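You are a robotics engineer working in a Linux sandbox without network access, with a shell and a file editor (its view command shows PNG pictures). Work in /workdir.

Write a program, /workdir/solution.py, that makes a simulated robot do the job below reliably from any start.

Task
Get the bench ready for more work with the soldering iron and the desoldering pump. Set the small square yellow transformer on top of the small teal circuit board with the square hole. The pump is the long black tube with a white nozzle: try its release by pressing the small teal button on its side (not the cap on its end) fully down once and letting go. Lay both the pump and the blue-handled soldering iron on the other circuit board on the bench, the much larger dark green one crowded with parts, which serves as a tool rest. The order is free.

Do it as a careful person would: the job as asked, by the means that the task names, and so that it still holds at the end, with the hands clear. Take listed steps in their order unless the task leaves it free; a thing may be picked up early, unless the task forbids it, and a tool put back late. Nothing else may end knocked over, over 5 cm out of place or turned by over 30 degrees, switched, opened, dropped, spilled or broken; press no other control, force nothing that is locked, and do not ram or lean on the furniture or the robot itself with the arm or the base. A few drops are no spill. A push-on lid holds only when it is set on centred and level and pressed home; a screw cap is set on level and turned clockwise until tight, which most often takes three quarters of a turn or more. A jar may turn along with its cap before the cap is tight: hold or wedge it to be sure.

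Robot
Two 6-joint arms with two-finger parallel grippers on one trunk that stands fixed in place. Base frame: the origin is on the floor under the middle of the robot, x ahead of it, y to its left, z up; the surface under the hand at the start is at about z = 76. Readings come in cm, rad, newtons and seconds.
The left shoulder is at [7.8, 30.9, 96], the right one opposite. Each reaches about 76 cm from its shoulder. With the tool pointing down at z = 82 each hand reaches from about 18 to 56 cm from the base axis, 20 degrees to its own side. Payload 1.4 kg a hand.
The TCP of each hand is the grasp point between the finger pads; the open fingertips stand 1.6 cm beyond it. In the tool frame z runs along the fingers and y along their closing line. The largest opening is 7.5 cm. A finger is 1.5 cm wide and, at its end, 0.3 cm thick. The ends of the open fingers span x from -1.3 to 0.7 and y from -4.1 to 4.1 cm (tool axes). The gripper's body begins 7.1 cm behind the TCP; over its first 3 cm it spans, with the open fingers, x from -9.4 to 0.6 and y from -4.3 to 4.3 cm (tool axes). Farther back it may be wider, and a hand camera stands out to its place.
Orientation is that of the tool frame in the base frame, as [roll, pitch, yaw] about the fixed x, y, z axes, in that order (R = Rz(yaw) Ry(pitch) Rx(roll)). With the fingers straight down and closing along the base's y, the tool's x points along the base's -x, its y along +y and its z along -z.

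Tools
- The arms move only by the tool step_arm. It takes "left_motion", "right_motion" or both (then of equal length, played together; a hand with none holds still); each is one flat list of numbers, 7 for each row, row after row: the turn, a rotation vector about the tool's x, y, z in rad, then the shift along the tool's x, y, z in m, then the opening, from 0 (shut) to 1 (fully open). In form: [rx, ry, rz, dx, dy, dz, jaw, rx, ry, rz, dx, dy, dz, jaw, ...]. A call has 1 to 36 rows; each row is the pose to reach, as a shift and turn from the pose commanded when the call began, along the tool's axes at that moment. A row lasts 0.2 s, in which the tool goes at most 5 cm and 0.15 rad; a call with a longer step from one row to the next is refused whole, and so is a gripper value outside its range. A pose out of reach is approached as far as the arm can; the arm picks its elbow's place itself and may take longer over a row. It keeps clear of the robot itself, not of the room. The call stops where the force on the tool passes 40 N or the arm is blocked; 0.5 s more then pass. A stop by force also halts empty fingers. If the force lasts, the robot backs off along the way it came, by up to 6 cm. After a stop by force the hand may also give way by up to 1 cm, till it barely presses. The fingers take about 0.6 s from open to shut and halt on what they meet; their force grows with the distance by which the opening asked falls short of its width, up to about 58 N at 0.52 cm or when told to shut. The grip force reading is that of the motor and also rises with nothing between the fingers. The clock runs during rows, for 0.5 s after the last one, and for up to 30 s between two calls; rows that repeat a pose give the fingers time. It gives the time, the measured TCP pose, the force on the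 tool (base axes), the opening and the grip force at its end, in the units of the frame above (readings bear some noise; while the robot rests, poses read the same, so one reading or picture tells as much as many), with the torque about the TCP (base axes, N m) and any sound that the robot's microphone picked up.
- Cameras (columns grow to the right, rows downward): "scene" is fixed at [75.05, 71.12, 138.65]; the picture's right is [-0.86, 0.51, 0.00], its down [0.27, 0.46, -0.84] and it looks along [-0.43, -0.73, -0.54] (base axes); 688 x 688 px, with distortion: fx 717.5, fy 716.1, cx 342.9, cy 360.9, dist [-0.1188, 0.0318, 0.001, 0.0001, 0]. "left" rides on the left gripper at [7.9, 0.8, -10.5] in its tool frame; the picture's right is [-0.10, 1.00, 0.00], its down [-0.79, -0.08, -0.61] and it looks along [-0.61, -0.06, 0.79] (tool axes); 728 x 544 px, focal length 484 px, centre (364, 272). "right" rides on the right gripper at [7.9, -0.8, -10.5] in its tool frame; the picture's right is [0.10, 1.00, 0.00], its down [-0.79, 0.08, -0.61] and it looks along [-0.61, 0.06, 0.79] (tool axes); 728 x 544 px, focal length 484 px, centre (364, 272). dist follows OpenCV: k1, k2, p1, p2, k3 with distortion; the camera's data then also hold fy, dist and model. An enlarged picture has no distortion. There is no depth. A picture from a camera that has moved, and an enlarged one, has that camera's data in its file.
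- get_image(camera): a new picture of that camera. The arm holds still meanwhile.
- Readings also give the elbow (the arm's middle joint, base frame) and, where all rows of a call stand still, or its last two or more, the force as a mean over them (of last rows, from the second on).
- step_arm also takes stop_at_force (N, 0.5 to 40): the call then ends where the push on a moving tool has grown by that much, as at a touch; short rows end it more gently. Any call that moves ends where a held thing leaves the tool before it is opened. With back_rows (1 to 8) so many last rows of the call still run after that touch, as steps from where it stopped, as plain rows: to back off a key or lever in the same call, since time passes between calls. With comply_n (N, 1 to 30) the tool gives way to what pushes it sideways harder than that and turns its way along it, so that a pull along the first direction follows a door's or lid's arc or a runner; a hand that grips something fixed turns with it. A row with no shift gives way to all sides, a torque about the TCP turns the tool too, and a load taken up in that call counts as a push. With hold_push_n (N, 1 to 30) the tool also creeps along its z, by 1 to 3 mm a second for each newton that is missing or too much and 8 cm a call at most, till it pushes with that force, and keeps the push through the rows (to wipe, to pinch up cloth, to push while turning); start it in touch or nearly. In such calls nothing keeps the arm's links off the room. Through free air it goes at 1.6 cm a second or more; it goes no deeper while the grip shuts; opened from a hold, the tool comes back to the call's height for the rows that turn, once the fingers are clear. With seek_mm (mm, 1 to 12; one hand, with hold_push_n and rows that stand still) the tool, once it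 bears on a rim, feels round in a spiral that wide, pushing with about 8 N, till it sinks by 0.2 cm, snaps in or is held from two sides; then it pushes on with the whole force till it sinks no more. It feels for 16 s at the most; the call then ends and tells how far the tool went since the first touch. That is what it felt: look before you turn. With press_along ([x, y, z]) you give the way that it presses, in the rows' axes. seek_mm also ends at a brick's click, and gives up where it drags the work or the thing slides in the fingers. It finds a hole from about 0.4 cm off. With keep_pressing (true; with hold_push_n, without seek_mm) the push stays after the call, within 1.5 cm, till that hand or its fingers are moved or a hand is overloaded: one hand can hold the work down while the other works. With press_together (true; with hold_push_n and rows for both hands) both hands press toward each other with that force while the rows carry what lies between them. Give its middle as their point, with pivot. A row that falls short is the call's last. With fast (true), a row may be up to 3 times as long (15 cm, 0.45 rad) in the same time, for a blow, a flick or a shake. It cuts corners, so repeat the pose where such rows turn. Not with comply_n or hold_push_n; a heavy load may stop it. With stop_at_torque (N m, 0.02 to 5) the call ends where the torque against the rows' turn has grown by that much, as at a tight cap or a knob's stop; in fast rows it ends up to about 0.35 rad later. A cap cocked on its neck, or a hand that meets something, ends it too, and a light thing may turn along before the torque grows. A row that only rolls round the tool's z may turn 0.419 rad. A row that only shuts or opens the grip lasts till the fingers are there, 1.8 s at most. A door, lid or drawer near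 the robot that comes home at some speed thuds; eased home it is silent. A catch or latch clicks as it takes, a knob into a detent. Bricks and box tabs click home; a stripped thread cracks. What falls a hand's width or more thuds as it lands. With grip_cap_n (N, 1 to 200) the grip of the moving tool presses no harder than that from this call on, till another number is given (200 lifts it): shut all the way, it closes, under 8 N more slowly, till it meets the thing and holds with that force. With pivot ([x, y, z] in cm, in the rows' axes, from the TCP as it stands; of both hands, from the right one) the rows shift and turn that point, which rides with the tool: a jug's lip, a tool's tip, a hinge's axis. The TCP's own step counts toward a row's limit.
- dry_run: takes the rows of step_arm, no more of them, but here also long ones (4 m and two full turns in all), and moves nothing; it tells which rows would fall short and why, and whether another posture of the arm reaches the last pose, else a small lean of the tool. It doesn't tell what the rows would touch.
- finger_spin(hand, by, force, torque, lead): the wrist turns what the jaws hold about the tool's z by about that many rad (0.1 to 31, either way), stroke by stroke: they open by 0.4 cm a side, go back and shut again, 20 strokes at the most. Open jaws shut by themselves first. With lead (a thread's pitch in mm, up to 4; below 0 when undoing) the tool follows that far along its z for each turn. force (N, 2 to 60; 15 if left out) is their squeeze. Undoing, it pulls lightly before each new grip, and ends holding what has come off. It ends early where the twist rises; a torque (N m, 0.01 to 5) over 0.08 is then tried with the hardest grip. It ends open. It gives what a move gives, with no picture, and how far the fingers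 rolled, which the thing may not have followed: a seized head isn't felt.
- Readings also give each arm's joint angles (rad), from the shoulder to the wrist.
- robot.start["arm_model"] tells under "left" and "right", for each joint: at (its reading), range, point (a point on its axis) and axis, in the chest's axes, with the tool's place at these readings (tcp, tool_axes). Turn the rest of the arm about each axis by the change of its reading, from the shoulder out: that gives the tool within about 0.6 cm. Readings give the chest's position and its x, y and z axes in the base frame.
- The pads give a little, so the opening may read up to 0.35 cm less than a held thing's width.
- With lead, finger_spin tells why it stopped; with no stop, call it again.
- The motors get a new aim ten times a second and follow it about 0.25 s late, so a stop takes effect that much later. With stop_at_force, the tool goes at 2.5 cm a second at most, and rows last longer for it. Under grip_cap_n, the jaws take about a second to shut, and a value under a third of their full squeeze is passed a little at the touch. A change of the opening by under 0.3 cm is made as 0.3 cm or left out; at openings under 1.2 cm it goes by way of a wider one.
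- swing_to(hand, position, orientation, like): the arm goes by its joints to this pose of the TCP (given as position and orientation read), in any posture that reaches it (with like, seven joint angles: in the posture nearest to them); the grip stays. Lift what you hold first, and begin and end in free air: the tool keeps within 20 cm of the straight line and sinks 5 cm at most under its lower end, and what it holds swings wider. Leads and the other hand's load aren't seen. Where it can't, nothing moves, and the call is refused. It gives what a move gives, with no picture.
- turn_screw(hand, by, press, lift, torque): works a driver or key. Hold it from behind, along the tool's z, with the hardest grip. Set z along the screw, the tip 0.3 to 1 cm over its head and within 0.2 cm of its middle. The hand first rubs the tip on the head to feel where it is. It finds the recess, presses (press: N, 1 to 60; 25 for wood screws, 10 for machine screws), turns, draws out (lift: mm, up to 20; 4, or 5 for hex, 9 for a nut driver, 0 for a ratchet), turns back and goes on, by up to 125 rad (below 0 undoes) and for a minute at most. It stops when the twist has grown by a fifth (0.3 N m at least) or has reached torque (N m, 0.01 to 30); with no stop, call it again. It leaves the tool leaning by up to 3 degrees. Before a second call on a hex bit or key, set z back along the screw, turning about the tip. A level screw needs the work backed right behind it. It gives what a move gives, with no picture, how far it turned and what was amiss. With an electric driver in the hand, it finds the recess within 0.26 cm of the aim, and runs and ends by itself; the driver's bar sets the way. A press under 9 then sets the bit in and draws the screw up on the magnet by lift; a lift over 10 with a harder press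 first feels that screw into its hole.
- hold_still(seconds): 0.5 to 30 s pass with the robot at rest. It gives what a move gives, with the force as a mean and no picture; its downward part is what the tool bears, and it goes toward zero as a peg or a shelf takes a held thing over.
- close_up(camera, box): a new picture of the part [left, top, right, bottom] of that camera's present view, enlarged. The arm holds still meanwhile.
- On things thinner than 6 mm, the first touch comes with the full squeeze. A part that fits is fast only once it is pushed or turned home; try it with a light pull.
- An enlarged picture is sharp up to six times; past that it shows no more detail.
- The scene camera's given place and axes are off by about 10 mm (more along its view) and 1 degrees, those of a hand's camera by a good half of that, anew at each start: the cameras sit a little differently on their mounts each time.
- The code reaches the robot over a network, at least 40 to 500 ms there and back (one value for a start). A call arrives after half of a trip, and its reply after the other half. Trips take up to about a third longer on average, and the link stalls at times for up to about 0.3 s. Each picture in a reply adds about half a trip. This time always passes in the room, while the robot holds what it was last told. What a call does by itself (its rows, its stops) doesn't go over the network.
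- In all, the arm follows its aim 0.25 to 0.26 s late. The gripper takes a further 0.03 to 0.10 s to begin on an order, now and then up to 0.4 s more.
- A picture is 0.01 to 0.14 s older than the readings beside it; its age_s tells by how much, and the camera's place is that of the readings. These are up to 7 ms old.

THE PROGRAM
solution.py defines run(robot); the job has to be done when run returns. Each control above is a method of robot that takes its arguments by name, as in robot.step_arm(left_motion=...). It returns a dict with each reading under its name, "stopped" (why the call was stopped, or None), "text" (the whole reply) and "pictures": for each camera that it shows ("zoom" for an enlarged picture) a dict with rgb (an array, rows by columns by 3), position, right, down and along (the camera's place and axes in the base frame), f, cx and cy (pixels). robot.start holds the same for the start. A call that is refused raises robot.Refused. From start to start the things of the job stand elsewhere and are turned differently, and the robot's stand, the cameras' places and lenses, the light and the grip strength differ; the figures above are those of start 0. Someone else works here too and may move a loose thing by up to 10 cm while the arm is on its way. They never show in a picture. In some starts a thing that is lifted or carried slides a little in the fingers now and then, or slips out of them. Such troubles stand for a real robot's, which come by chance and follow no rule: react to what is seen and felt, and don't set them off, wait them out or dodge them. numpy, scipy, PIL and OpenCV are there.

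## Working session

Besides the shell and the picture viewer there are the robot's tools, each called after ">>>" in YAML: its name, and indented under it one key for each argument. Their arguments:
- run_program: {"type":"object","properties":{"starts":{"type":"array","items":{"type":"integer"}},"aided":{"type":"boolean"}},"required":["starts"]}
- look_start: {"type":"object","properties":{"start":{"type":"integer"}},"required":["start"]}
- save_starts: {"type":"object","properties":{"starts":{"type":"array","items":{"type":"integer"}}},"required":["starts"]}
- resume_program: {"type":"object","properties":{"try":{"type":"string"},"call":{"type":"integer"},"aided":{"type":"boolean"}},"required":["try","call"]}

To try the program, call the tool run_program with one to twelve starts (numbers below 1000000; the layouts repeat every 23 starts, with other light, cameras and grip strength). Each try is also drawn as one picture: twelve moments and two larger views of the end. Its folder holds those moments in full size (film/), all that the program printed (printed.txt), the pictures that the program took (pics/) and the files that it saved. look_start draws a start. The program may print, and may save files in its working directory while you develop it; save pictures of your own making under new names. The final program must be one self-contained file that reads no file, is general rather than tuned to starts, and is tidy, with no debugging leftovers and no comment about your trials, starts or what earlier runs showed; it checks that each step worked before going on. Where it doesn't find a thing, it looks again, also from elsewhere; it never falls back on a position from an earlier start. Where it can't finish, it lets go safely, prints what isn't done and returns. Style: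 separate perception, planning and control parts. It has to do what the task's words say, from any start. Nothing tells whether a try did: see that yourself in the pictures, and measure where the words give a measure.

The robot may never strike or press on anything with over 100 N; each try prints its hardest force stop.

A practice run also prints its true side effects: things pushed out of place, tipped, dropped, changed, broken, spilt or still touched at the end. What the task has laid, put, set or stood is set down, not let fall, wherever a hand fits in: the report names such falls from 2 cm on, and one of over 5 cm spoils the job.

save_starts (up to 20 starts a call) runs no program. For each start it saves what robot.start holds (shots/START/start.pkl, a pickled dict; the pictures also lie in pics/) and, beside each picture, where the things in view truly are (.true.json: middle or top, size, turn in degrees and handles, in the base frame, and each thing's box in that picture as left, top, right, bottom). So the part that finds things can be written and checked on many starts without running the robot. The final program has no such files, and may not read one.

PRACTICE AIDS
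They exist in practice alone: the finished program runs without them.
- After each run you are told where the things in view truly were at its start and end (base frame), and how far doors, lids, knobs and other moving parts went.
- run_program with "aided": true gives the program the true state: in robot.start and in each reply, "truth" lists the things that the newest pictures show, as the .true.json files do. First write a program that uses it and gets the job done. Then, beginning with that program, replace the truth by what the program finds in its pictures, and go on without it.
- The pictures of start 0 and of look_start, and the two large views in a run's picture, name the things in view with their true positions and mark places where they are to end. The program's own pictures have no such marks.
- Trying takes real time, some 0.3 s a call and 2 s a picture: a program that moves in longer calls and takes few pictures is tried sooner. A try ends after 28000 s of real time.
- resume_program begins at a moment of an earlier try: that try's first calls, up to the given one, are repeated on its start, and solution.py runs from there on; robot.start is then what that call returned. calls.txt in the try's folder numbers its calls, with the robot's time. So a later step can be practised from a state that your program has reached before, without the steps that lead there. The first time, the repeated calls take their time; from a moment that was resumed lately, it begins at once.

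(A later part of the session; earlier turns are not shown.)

```bash
cd /workdir && cat src/10_head.py src/30_find.py
```

```text
"""Tidies a soldering bench with two arms.

The hand cameras first calibrate the arms against the bench top. Then the iron is laid on the
green board. The pump is rolled onto its side, its release is squeezed down once between the
fingers, and it is laid beside the iron. The transformer is set on the teal board. Every step is
looked at again before the next one. Lengths are in cm, angles in rad, poses are 4 x 4 matrices.
"""
import heapq
import itertools
from contextlib import suppress
from dataclasses import dataclass, replace
from functools import cache, cached_property, partial

import cv2
import numpy as np
from scipy.ndimage import map_coordinates
from scipy.optimize import least_squares
from scipy.spatial.transform import Rotation

HANDS = ("left", "right")
SIDE = {"left": 1, "right": -1}
OTHER = {"left": "right", "right": "left"}
DEG = np.pi / 180
UP = np.array([0.0, 0.0, 1.0])
FINGERS_DOWN = np.diag([-1.0, 1.0, -1.0])
BENCH_Z = 76.0
FULL_OPENING = 7.5


class StepFailed(Exception):
    """A step did not work as planned; it may be tried again."""


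class HeldBack(StepFailed):
    """The carried thing does not come along freely."""


# ----------------------------------------------------------------------------------------------
# Geometry and kinematics
# ----------------------------------------------------------------------------------------------

def turn(rotvec):
    return cv2.Rodrigues(np.asarray(rotvec, float))[0]


def turn_vector(rotation):
    return Rotation.from_matrix(rotation).as_rotvec()


def pose_of(position=(0, 0, 0), rotation=np.eye(3)):
    pose = np.eye(4)
    pose[:3, :3], pose[:3, 3] = rotation, position
    return pose


def inverse(pose):
    return pose_of(-pose[:3, :3].T @ pose[:3, 3], pose[:3, :3].T)


def moved(pose, shift):
    """The pose shifted along the base's axes."""
    return pose_of(pose[:3, 3] + shift, pose[:3, :3])


def transform(pose, points):
    return np.asarray(points, float) @ pose[:3, :3].T + pose[:3, 3]


def transform_all(poses, points):
    return points @ poses[:, :3, :3].transpose(0, 2, 1) + poses[:, None, :3, 3]


def separation(a, b):
    """Distance and angle between two poses."""
    return norm(a[:3, 3] - b[:3, 3]), norm(turn_vector(a[:3, :3].T @ b[:3, :3]))


def norm(vectors):
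    return np.linalg.norm(vectors, axis=-1)


def unit(vectors):
    return vectors / (norm(vectors)[..., None] + 1e-12)


def heading(yaw):
    return np.array([np.cos(yaw), np.sin(yaw), 0.0])


def yaw_of(vector):
    return np.arctan2(vector[1], vector[0])


def roll_of(pose):
    return np.arctan2(pose[2, 1], pose[2, 2])


def wrap(angle, period=2 * np.pi):
    return (angle + period / 2) % period - period / 2


def level_pose(position, yaw):
    return pose_of(position, turn([0, 0, yaw]))


def levelled(pose):
    return level_pose(pose[:3, 3], yaw_of(pose[:3, 0]))


def with_roll(pose, roll):
    """The pose turned about its x axis till it has this roll."""
    return levelled(pose) @ pose_of(rotation=turn([0, -np.arcsin(pose[2, 0]), 0]) @ turn([roll, 0, 0]))


def backed(tool, distance):
    """The tool's pose drawn back along its fingers."""
    return moved(tool, -distance * tool[:3, 2])


def tool_pose(position, yaw=0.0, pitch=0.0, roll=0.0):
    """Fingers down and camera facing `yaw`; they lean ahead by `pitch` and left by `roll`."""
    rotation = turn([0, 0, yaw]) @ turn([roll, 0, 0]) @ turn([0, -pitch, 0])
    return pose_of(position, rotation @ FINGERS_DOWN)


def tool_angles(pose):
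    """The yaw, pitch and roll that `tool_pose` would take for this pose."""
    return np.array([np.arctan2(-pose[0, 1], pose[1, 1]), np.arctan2(-pose[2, 0], -pose[2, 2]),
                     np.arcsin(np.clip(pose[2, 1], -1, 1))])


class ArmModel:
    """One arm's kinematics, with the errors of its readings and of its camera's mount."""

    JOINTS = [0, 1, 3, 4, 5, 6]
    LINK_WEIGHTS = np.array([0.0, 10.0, 9.0, 5.0, 0.0, 10.0])
    LIMIT_MARGIN = 0.03
    ELBOW_RANGE = (0.5, 2.8)
    STRETCH_RESERVE = 0.2
    LONGEST = 60.0

    def __init__(self, start, hand):
        model = start["arm_model"][hand]
        chest = pose_of(start["chest position"], np.array(start["chest axes"]).T)
        self.home = np.array(model["at"])[self.JOINTS]
        self.points = transform(chest, model["point"])[self.JOINTS]
        self.axes = unit(np.array(model["axis"])[self.JOINTS] @ chest[:3, :3].T)
        self.tool = chest @ pose_of(model["tcp"], np.array(model["tool_axes"]).T)
        self.tool[:3, :3] = turn(turn_vector(self.tool[:3, :3]))
        self.wrist = transform(inverse(self.tool), self.points[5]) - [0, 0, 3.5]
        limits = np.array(model["range"])[self.JOINTS] + [self.LIMIT_MARGIN, -self.LIMIT_MARGIN]
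        limits[2] = self.ELBOW_RANGE
        self.low, self.high = limits.T
        self.offsets = np.zeros(6)
        self.softness = np.zeros(6)
        self.base_shift = np.zeros(3)
        self.mount_error = np.eye(4)

    def chain(self, angles):
        """The tool's pose, and a point on each joint's axis and its direction."""
        rotation, shift, points, axes = np.eye(3), np.zeros(3), [], []
        for point, axis, change in zip(self.points, self.axes, angles - self.home):
            points.append(rotation @ point + shift)
            axes.append(rotation @ axis)
            rotation = rotation @ turn(axis * change)
            shift = points[-1] - rotation @ point
        return pose_of(shift, rotation) @ self.tool, np.array(points), np.array(axes)

    def gravity_torques(self, angles):
        tool, points, axes = self.chain(angles)
        middles = (points + np.vstack([points[1:], points[5] + 6 * tool[:3, 2]])) / 2
        levers = [self.LINK_WEIGHTS[j:] @ (middles[j:] - points[j]) / 100 for j in range(6)]
        return np.sum(np.cross(levers, -UP) * axes, axis=1)

    def angle_errors(self, angles):
        return self.offsets + self.softness * self.gravity_torques(angles)

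    def read_pose(self, angles):
        return self.chain(angles)[0]

    def true_pose(self, angles):
        return moved(self.read_pose(angles + self.angle_errors(angles)), self.base_shift)

    def bearing(self, position):
        """The direction from the shoulder to a place."""
        return yaw_of(position - self.points[0])

    def solve(self, pose, seed=None):
        """The joint readings at which the tool truly has this pose, or None."""
        angles = self.home.copy() if seed is None else seed.copy()
        if seed is None:
            angles[0] += self.axes[0, 2] * (self.bearing(pose[:3, 3]) - self.bearing(self.points[3]))
        goal = moved(pose, -self.base_shift)
        for _ in range(2):
            errors, last = self.angle_errors(angles), np.inf
            for step in itertools.count():
                tool, points, axes = self.chain(angles + errors)
                miss = np.r_[(goal[:3, 3] - tool[:3, 3]) / 20, turn_vector(goal[:3, :3] @ tool[:3, :3].T)]
                if norm(miss) < 5e-4:
                    break
                if step > 30 or (step > 5 and norm(miss) > 0.95 * last):
                    return None
                last = norm(miss)
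                jacobian = np.vstack([np.cross(axes, tool[:3, 3] - points).T / 20, axes.T])
                change = np.linalg.solve(jacobian.T @ jacobian + 1e-3 * np.eye(6), jacobian.T @ miss)
                angles = np.clip(angles + change / max(1.0, abs(change).max() / 0.6), self.low, self.high)
        return angles

    def line(self, start, end, step, swing=0.12):
        """Poses along a straight way on which the hand never turns to face its shoulder."""
        a, b = (np.r_[pose[:3, 3], tool_angles(pose)] for pose in (start, end))
        for values in (a, b):
            values[3] = self.bearing(values[:3]) + wrap(values[3] - self.bearing(values[:3]))
        count = int(max(norm(b[:3] - a[:3]) / step, abs(b[3:] - a[3:]).sum() / swing)) + 1
        return [tool_pose(values[:3], *values[3:]) for values in np.linspace(a, b, count + 1)[1:]]

    def way(self, angles, end, step):
        """Joint readings along a way to a pose: straight if the arm can follow that, else bowed."""
        line = self.line(self.true_pose(angles), end, step)
        for bow in (0, 1, 3, 6, 9, 13, -4, -8):
            way = [angles]
            for count, pose in enumerate(line, 1):
                inwards = -bow * np.sin(np.pi * count / len(line)) * heading(self.bearing(pose[:3, 3]))
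                way.append(self.solve(moved(pose, inwards), way[-1]))
                if way[-1] is None or abs(way[-1] - way[-2]).max() > 0.6:
                    break
            else:
                return way[1:]
        for goal in (self.solve(end, angles), self.solve(end)):
            if goal is not None:
                return self.swing(angles, goal)
        raise StepFailed("a pose is out of the arm's reach")

    def swing(self, angles, goal):
        """A way on which all joints turn evenly, but for the shoulder, which keeps the tool from sinking."""
        way = np.linspace(angles, goal, int(abs(goal - angles).max() / 0.06) + 2)
        heights = np.linspace(self.read_pose(angles)[2, 3], self.read_pose(goal)[2, 3], len(way))
        for stop, height in itertools.chain(*[zip(way, heights) for _ in range(2)]):
            tool, points, axes = self.chain(stop)
            stop[1] += max(0, height - tool[2, 3]) / np.cross(axes[1], tool[:3, 3] - points[1])[2]
        return list(way[1:])

    def may_reach(self, pose):
        """A quick test that rules out poses too far away or turned too far."""
        wrist = transform(pose, self.wrist)
        sideways = np.array([self.points[0, 1] - wrist[1], wrist[0] - self.points[0, 0], 0])
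        return norm(wrist - self.points[0]) < self.LONGEST and unit(sideways) @ pose[:3, 1] > -0.45

    def reaches(self, *poses, slack=0.1):
        """Whether the arm gets to all these poses with `slack` left in each joint."""
        angles, low = None, self.low + [0, 0, min(2 * slack, self.STRETCH_RESERVE), 0, 0, 0]
        for pose in poses:
            angles = self.solve(pose, angles)
            if angles is None or min((angles - low).min(), (self.high - angles).min()) < slack:
                return False
        return True


# ----------------------------------------------------------------------------------------------
# Perception: the things. A thing's pose has its x axis along its length.
# ----------------------------------------------------------------------------------------------

IRON, PUMP, TRANSFORMER = "soldering iron", "desoldering pump", "transformer"
GREEN_BOARD, TEAL_BOARD = "green board", "teal board"
SIZE = {IRON: np.array([21.8, 2.6, 2.2]), PUMP: np.array([20.0, 2.2, 2.2]),
        TRANSFORMER: np.array([3.0, 2.9, 1.3]), GREEN_BOARD: np.array([21.0, 17.0, 1.5]),
        TEAL_BOARD: np.array([11.5, 10.0, 1.7])}
GRIP_WIDTH = {IRON: 1.85, PUMP: 2.2, TRANSFORMER: 2.9}
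GOALS = {IRON: GREEN_BOARD, PUMP: GREEN_BOARD, TRANSFORMER: TEAL_BOARD}
SURFACE = {GREEN_BOARD: 0.3, TEAL_BOARD: 1.7}
HOLE_MIDDLE = np.array([-1.6, 2.0, 0.85])
# The pump's x points to its nozzle and its z along the button; the iron's x points to its tip.
CAP, BUTTON, NOZZLE = np.array([-9.0, 0, 0]), np.array([-2.92, 0, 1.3]), np.array([9.25, 0, 0])
PUMP_MARKS = [(CAP, "teal", 0.6, 2.6), (BUTTON, "teal", 0.1, 1.3), (NOZZLE, "white", 0.25, 2.0)]
ON_ITS_SIDE = 112 * DEG
TUBE = np.array(list(itertools.product(np.linspace(-1.5, 7, 12), (-0.7, -0.25, 0.25, 0.7), [0.0])))
FAN = np.array([level_pose((0, 0, 0), yaw * DEG) for yaw in range(0, 360, 3)])
# Rings round the iron's blue handle: place, radius, and how far to each side they are seen as blue.
HANDLE_RINGS = [(-8.0, 0.62, 1.05), (-7.0, 0.68, 1.5), (-2.0, 0.82, 1.5), (-1.0, 0.83, 1.05)]
WHEEL = np.array([-6.0, 0, 0.7])
IRON_RISE = 4 * DEG
# The transformer lies flat, or leans on a board's edge.
TRANSFORMER_LEANS = [np.eye(4)] + [pose_of(rotation=turn(22 * DEG * heading(yaw * DEG))) for yaw in (0, 90, 180, 270)]
WORK_RADIUS = 78.0
CORNERS = np.array(list(itertools.product((-0.5, 0.5), repeat=3)))


@dataclass
class Blob:
    middle: np.ndarray
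    area: float
    outline: np.ndarray
    cut: np.ndarray


class Colours:
    """A view's colour masks and their blobs. The hand's own grey gives the white balance."""

    def __init__(self, view):
        self.view, self.found = view, {}

    @cached_property
    def masks(self):
        view = self.view
        hand = np.median(view.rgb[cv2.dilate(view.free, np.ones((51, 51), np.uint8)) == 0][::7], axis=0) + 1
        gains = np.clip(hand[1] / hand, 0.8, 1.1).astype(np.float32)
        red, green, blue = (cv2.GaussianBlur(view.rgb.astype(np.float32), (0, 0), 0.9) * gains).transpose(2, 0, 1)
        yellow = (red > 0.83 * green) & (red < 1.08 * green) & (green > 70) & (green > 1.07 * blue) & (red > blue)
        pale = (green > 125) & (red > 0.8 * green) & (red < 1.15 * green)
        masks = {
            "greenish": (green > 1.14 * red + 3) & (blue < 1.15 * green) & (blue > 0.7 * green),
            "teal": (green > red + np.clip(0.7 * red, 50, 85)) & (blue < 1.2 * green) & (blue > 0.93 * green),
            "shiny": (green > 100) & (green > red) & (blue > 0.82 * green) & (blue < 1.03 * green),
            "white": (green > 130) & (red > 0.85 * green) & (blue > 0.8 * green),
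            "blue": (blue > 1.35 * green) & (blue > 1.7 * red) & (blue > 70),
            "yellow": yellow,
            "pale": pale,
            "cream": pale | yellow,
            "deep yellow": yellow & (green > 1.17 * blue),
            "dark": (green < 135) & (red < 1.02 * blue + 1) & (red > 0.85 * green - 2) & (blue < 1.3 * green + 3),
            "bench": (red > 1.08 * blue) & (red > 0.93 * green),
        }
        masks["ground"] = (masks["greenish"] | masks["bench"]) & ~masks["dark"]
        masks["cord"] = masks["dark"] | (green < 0.6 * cv2.morphologyEx(green, cv2.MORPH_CLOSE, disc(7)) - 10)
        return {colour: mask & view.free for colour, mask in masks.items()}

    @cached_property
    def grey(self):
        return cv2.GaussianBlur(self.view.rgb.mean(axis=2, dtype=np.float32), (0, 0), 0.9)

    @cached_property
    def ground_distance(self):
        """How many pixels each pixel lies from the bench and the boards; less than 0 on them."""
        ground = cv2.morphologyEx(self.masks["ground"], cv2.MORPH_OPEN, disc(1))
        outside, inside = (np.minimum(cv2.distanceTransform(mask, cv2.DIST_L2, 5), 99) for mask in (1 - ground, ground))
        return outside - inside

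    def blobs(self, colour, close=0, open_=1):
        if (colour, close, open_) not in self.found:
            mask = cv2.morphologyEx(self.masks[colour], cv2.MORPH_CLOSE, disc(close))
            mask = cv2.morphologyEx(mask, cv2.MORPH_OPEN, disc(open_)) & self.view.free
            inner = cv2.erode(self.view.free, disc(2), borderValue=0)
            blobs = []
            for contour in cv2.findContours(mask, cv2.RETR_LIST, cv2.CHAIN_APPROX_NONE)[0]:
                moments, outline = cv2.moments(contour), contour[:, 0]
< truncated lines 346-508 >
...5) + 0.35 * UP, 0.0)
    grip = part("dark", strip(-0.4, 3.0, 0.35) + 0.4 * UP, 0.6)
    shaft = 1 - part("bench", strip(5.5, 9.0, 0.1), 0.3) - part("greenish", strip(5.5, 9.0, 0.1), 0.0)
    wheel = 1 - part("blue", WHEEL + strip(-0.25, 0.25, 0.3), 0.5)
    return 0.7 * blue + 0.45 * grip + 0.15 * shaft + 0.15 * wheel - 0.4


def guess_iron(sights, z):
    guesses = []
    for sight in sights:
        for _, place in sight.sized(sight.blobs("blue", close=2), z, 2.5, 22):
            poses = np.array([level_pose(place + ahead * heading(yaw), yaw)
                              for yaw in np.arange(0, 360, 6) * DEG for ahead in (2.5, 3.5, 4.5, 6.0)])
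            likeness = iron_likeness([sight], poses)
            guesses.append((likeness.max(), poses[likeness.argmax()]))
    guesses.sort(key=lambda guess: -guess[0])
    poses = distinct([guess for likeness, guess in guesses if likeness > 0.45], 1.5, 0.3)[:5]
    reverse = level_pose((HANDLE_RINGS[0][0] + HANDLE_RINGS[-1][0], 0, 0), np.pi)
    return [nudged(pose @ way, [0, 0, 0, 0, -IRON_RISE, 0]) for pose in poses for way in (np.eye(4), reverse)]


def handle_points(pose, eye):
    """The part of the blue handle's surface that faces a camera at `eye`."""
    towards = transform(inverse(pose), eye)
    return transform(pose, [(x, radius * np.cos(angle), radius * np.sin(angle)) for x, radius, arc in HANDLE_RINGS
                            for angle in np.arctan2(towards[2], towards[1]) + np.linspace(-arc, arc, 13)])


def handle_blobs(sight, pose):
    """The blue blobs that lie along the handle of an iron near this pose."""
    axis = transform(pose, strip(HANDLE_RINGS[0][0], HANDLE_RINGS[-1][0], 0))
    size, pixels = sight.pixel_size(axis.mean(axis=0)), sight.view.project(axis)
    blobs = [b for b in sight.blobs("blue", close=2)
             if b.area * size ** 2 > 0.5 and norm(pixels - b.middle).min() * size < 1.3]
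    return blobs if sum(b.area for b in blobs) * size ** 2 > 2.5 else []


def fit_iron(sights, guess, spread):
    """How well (about 0 to 1) an iron near the guess explains the views, and its pose."""
    def misses(pose):
        return np.concatenate([outline_misses(s, blobs, handle_points(pose, s.view.eye)) for s, blobs in shown]) / 0.1

    shown = [(sight, blobs) for sight in sights for blobs in [handle_blobs(sight, guess)] if blobs]
    if not shown:
        return 0.0, guess
    pose = refine(guess, spread, misses)
    return iron_likeness(sights, pose[None])[0] - 0.1 * np.mean(np.minimum(abs(misses(pose)), 6)), pose


def transformer_blobs(sight):
    return [blob for colour, close in (("pale", 1), ("yellow", 1), ("deep yellow", 3))
            for blob in sight.blobs(colour, close, open_=5)]


def guess_transformer(sights, z):
    guesses = []
    for sight in sights:
        for blob, place in sight.sized(transformer_blobs(sight), z, 6.0, 19):
            if blob.cut.mean() < 0.15:
                poses = [level_pose(place, yaw) for yaw in np.arange(0, 90, 10) * DEG]
                misses = [outline_misses(sight, [blob], transform(pose, CORNERS * SIZE[TRANSFORMER])) for pose in poses]
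                guesses.append(poses[np.std(misses, axis=1).argmin()])
    return [pose @ lean for pose in distinct(guesses, 0.7, 2.0) for lean in TRANSFORMER_LEANS]


def pin_contrast(sights, pose):
    """How striped the picture is beyond the two ends of the transformer, where its pins would be."""
    contrasts = [0.0]
    for sight, end in itertools.product(sights, (-1, 1)):
        spots = [[[end * x, y, -0.1] for y in np.linspace(-1.1, 1.1, 34)] for x in np.linspace(1.7, 2.5, 7)]
        pixels = sight.view.project(transform(pose, spots))
        body = cv2.convexHull(sight.view.project(transform(pose, CORNERS * SIZE[TRANSFORMER])).astype(np.float32))
        clear = [cv2.pointPolygonTest(body, tuple(line[17]), True) < -1 for line in pixels]
        grey = np.log(sample(sight.grey, pixels) + 20)[clear & sight.view.shows(transform(pose, spots)).all(axis=1)]
        if len(grey):
            ripple = abs(2 * grey[:, 4:-4] - grey[:, :-8] - grey[:, 8:])
            contrasts.append(np.median(ripple, axis=1).max())
    return max(contrasts)


def fit_transformer(sights, guess, spread):
    """How well (about 0 to 1) a transformer near the guess explains the views, and its pose."""
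    def outline(sight, blob, pose):
        return outline_misses(sight, [blob], transform(pose, CORNERS * (SIZE[TRANSFORMER] - 0.1)))

    def misses(pose):
        return np.concatenate([outline(sight, blob, pose) for sight, blob in shown.items()]) / 0.08

    shown = {}
    for sight in sights:
        size, pixel = sight.pixel_size(guess[:3, 3]), sight.view.project(guess[:3, 3])
        blobs = [b for b in transformer_blobs(sight)
                 if norm(b.middle - pixel) * size < 1.8 and 4 < b.area * size ** 2 < 20]
        if blobs:
            shown[sight] = min(blobs, key=lambda blob: abs(outline(sight, blob, guess).mean()))
    if not shown:
        return 0.0, guess
    pose = refine(guess, spread, misses)
    cream = share(sights, "cream", transform(pose, strip(-1.0, 1.0, 0.8) + 0.5 * UP))
    yellow = share(sights, "yellow", transform(pose, strip(-0.6, 0.6, 0.3) + 0.5 * UP))
    around = share(sights, "cream", transform(pose, [3.2 * heading(angle) for angle in np.arange(0, 6.2, 0.3)]))
    score = cream - 0.3 * np.mean(np.minimum(abs(misses(pose)), 5)) - max(0, 0.2 - yellow) - 0.3 * around
    score -= 0.2 * (len(shown) < min(2, len(sights))) + 0.2 * norm(pose[:2, 2])
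    return score, max(pose, pose @ level_pose((0, 0, 0), np.pi / 2), key=lambda turned: pin_contrast(shown, turned))


FINDERS = {IRON: (guess_iron, fit_iron), PUMP: (guess_pump, fit_pump),
           TRANSFORMER: (guess_transformer, fit_transformer)}
SPREAD = {IRON: np.array([2, 2, 0.5, 0.3, 0.03, 1e-3]), PUMP: np.array([3, 3, 0.5, 0.5, 0.04, 1.5]),
          TRANSFORMER: np.array([1, 1, 0.6, 0.3, 1e-3, 1e-3])}
BENCH_TRUST = {IRON: 0.05, PUMP: 0.3, TRANSFORMER: 0.02}
LEAST_SCORE = 0.35


def lies_on(thing, board_name, board, margin=0.0):
    """Whether the thing's middle is over the board, at least `margin` from its edges."""
    return board_name in SURFACE and all(
        abs(transform(inverse(board), thing[:3, 3])[:2]) < SIZE[board_name][:2] / 2 - margin)


def without(places, *names):
    return {name: pose for name, pose in places.items() if name not in names}


def placed(pose, balls):
    """Balls (x, y, z, radius), taken from this pose's frame to the base frame."""
    return np.column_stack([transform(pose, balls[:, :3]), balls[:, 3]])


def body_balls(name, pose):
    length, width = SIZE[name][:2]
    return placed(pose, np.array([(x, 0, 0, width / 2) for x in np.linspace(-0.5, 0.5, 12) * (length - width)]))


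def gap_to_things(balls, places):
    gaps = [norm(np.maximum(abs(transform(inverse(levelled(pose)), balls[:, :3])) - SIZE[name] / 2, 0)) - balls[:, 3]
            for name, pose in places.items()]
    return np.min(gaps, initial=np.inf)


def find_thing(name, sights, places, least):
    """The thing's pose as these views show it, or None. With nothing under it, it must lie flat on the bench."""
    guess, fit = FINDERS[name]
    flat = BENCH_Z + 0.1 + SIZE[name][2] / 2
    guesses = guess(sights, flat) + guess(sights, flat + 1.3) + ([places[name]] if name in places else [])
    pose = best_of([fit(sights, pose, SPREAD[name]) for pose in guesses], least)
    if pose is None or any(lies_on(pose, other, place) for other, place in places.items()):
        return pose
    lying = moved(pose, (flat - pose[2, 3]) * UP)
    if pose[2, 3] < flat + 0.7 or gap_to_things(body_balls(name, lying), without(places, name)) > 0:
        return fit(sights, lying, SPREAD[name] * [1, 1, BENCH_TRUST[name], 1, 1, 1])[1]
    return pose


def track_thing(name, sight, pose):
    """The thing's pose in one view, if it still lies within about a centimetre of `pose`, or None."""
    seen = best_of([FINDERS[name][1]([sight], pose, SPREAD[name] * [0.2, 0.2, 0.03, 0.06, 0.1, 0.2])], 0.1)
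    if seen is None or norm(seen[:3, 3] - pose[:3, 3]) > 1.3:
        return None
    turned = yaw_of(seen[:3, 0]) - yaw_of(pose[:3, 0])
    return seen @ level_pose((0, 0, 0), wrap(turned, np.pi / 2) - turned)


def shows_body(name, sight, pose):
    """Whether a view from too near to show the whole thing has its colour where its middle should be."""
    colour, start, end = {IRON: ("dark", -0.4, 3.0), PUMP: ("dark", 0.0, 6.0), TRANSFORMER: ("cream", -1, 1)}[name]
    return share([sight], colour, transform(with_roll(pose, 0), strip(start, end, 0.35) + 0.4 * UP), 1.0) > 0.5


def cord_share(sights, name, pose, along):
    """How much of the places where the fingers would come down beside the thing is taken by the black cord."""
    spots = np.vstack([strip(along - 1.6, along + 1.6, GRIP_WIDTH[name] / 2 + gap) for gap in (0.4, 0.7, 1.1)])
    steepest = max(sights, key=lambda sight: -abs(unit(sight.view.eye - pose[:3, 3]) @ levelled(pose)[:3, 1]))
    return share([steepest], "cord", transform(levelled(pose), spots))


def clutter(sights, name, pose, spot):
    """How much of the bench round the middle of a spot is taken by black things other than this one."""
    points = transform(spot, np.vstack([strip(-5, 3, across) for across in (0.3, 0.9, 1.5, 2.1, 2.7)]) - 0.7 * UP)
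    own = (abs(transform(inverse(levelled(pose)), points)) < SIZE[name] / 2 + 1.5).all(axis=1)
    return share(sights, "dark", points[~own])


def cord_passes(sights, pose):
    """The places along the lying pump where the cord comes close: on its near or left side, and on the other."""
    along, sides = np.arange(-12, 12, 0.1), []
    axis = transform(pose, along[:, None] * [1, 0, 0])
    for side in np.sign(pose[1, 1] - pose[0, 1]) * np.array([1, -1]):
        dark, seen = 0, 0.5
        for sight in sights:
            line = axis + side * 1.8 * unit(np.cross(sight.view.eye - pose[:3, 3], pose[:3, 0]))
            dark += np.convolve(sample(sight.masks["dark"], sight.view.project(line)), np.ones(15), "same") > 1.5
            seen += sight.view.shows(line)
        sides.append(along[dark / seen > 0.45])
    return sides


def cord_hooks_cap(sights, pose):
    """Whether the cord bends round the pump's rear end, without lying over its tube."""
    near, far = cord_passes(sights, pose)
    return len(near) > 0 and np.median(near) < BUTTON[0] and all(far < BUTTON[0])


def is_in_place(name, places):
    pose, board = places[name], GOALS[name]
    ends = [pose @ pose_of((end * SIZE[name][0], 0, 0)) for end in (-0.33, 0.33)]
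    sunk = name == TRANSFORMER and pose[2, 3] < BENCH_Z + SURFACE[board] + SIZE[name][2] / 2 - 0.6
    return (not sunk and lies_on(pose, board, places[board], 2.0)
            and all(lies_on(end, board, places[board]) for end in ends))


def tools_cross(places):
    """Whether one of the two tools lies on the other."""
    if IRON not in places or PUMP not in places:
        return False
    iron, pump = (transform(places[name], np.linspace([-9, 0, 0], [9, 0, 0], 40))[:, :2] for name in (IRON, PUMP))
    return norm(iron[:, None] - pump).min() < 0.6


class BoardMap:
    """A top view of where the pictures show a board and where they show something else."""

    SCALE, CORNER, SPAN, RIM = 2.5, np.array([8.0, -65.0]), (70, 130), 1.5

    def __init__(self, name, sights):
        self.name, self.sights, layers = name, sights, 0
        z = BENCH_Z + SURFACE[name]
        for sight in sights:
            masks = np.dstack([sight.masks[colour] for colour in ("greenish", "shiny", "bench")] + [sight.view.free])
            masks = cv2.blur(masks.astype(np.float32), (5, 5))
            layers = layers + sight.view.from_above(masks, self.CORNER, self.SPAN, self.SCALE, z)
        self.seen = (layers[..., 3] > 0.9).astype(np.float32)
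        greenish, shiny, bench = (layers[..., :3] / np.maximum(layers[..., 3:], 0.9)).transpose(2, 0, 1)
        shiny = shiny * cv2.dilate((greenish > 0.3).astype(np.uint8), disc(3 * self.SCALE))
        teal = cv2.morphologyEx(cv2.morphologyEx(shiny, cv2.MORPH_CLOSE, disc(1)), cv2.MORPH_OPEN, disc(4))
        green = cv2.morphologyEx(np.minimum(2 * greenish, 1), cv2.MORPH_CLOSE, disc(4)) * (1 - bench)
        if name == TEAL_BOARD:
            self.inside, self.outside = teal + np.maximum(teal, green) - 1, 1 - teal - np.maximum(teal, green)
        else:
            self.inside, self.outside = 1.5 * green - 0.5 - 0.5 * bench - teal, 1 - 2 * green * (1 - teal)

    def scores(self, yaw):
        """How well the board fits at this yaw with its middle in each cell, and how much of it is in view."""
        def mean(layer, weights):
            return cv2.filter2D(layer * self.seen, -1, weights / weights.sum(), borderType=cv2.BORDER_CONSTANT)

        steps = np.arange(-40, 41) / self.SCALE
        grid = np.stack(np.meshgrid(steps, steps, indexing="ij"), axis=-1)
        beyond = (abs(grid @ turn([0, 0, yaw])[:2, :2]) - SIZE[self.name][:2] / 2).max(axis=-1)
        body = np.clip(0.5 - beyond * self.SCALE, 0, 1)
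        rim = np.clip(0.5 - (beyond - self.RIM) * self.SCALE, 0, 1) - body
        return 0.6 * mean(self.inside, body) + 0.4 * mean(self.outside, rim), 0.6 * mean(1, body) + 0.4 * mean(1, rim)

    def find(self, least):
        """The board's pose, or None."""
        candidates = []
        for yaw in np.arange(0, 180, 2) * DEG:
            scores = self.scores(yaw)[0]
            cell = np.unravel_index(scores.argmax(), scores.shape)
            position = np.r_[self.CORNER + np.array(cell) / self.SCALE, BENCH_Z + SIZE[self.name][2] / 2]
            candidates.append((scores[cell], level_pose(position, yaw)))
        pose = best_of(candidates, least)
        if pose is None or self.name != TEAL_BOARD:
            return pose
        hole = HOLE_MIDDLE + strip(-0.8, 0.8, 0.8)
        turns = [pose @ level_pose((0, 0, 0), quarter * np.pi / 2) for quarter in range(4)]
        return min(turns, key=lambda turned: sum(share(self.sights, colour, transform(turned, hole), 0.4)
                                                 for colour in ("shiny", "greenish")))


def track_board(name, earlier, sight, pose):
    """The board's pose in one view, by how its pattern has shifted since the earlier views, or None."""
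    z = BENCH_Z + SURFACE[name]
    now = flat_features(sight.view, pose[:3, 3], 44, z)
    pairs = np.vstack([pair_features(flat_features(old.view, pose[:3, 3], 28, z), now, 16) for old in earlier])
    pairs = pairs[(abs(transform(inverse(pose), pairs[:, 0])[:, :2]) < SIZE[name][:2] / 2).all(axis=1)]
    if len(pairs) < 10:
        return None
    motion, agreeing = cv2.estimateAffinePartial2D(*pairs[..., :2].transpose(1, 0, 2).copy(), ransacReprojThreshold=0.5)
    if agreeing.sum() < 10 or abs(norm(motion[:, 0]) - 1) > 0.15:
        return None
    return level_pose([*motion @ pose[[0, 1, 3], 3], pose[2, 3]], yaw_of(motion[:, :2] @ pose[:2, 0]))
```

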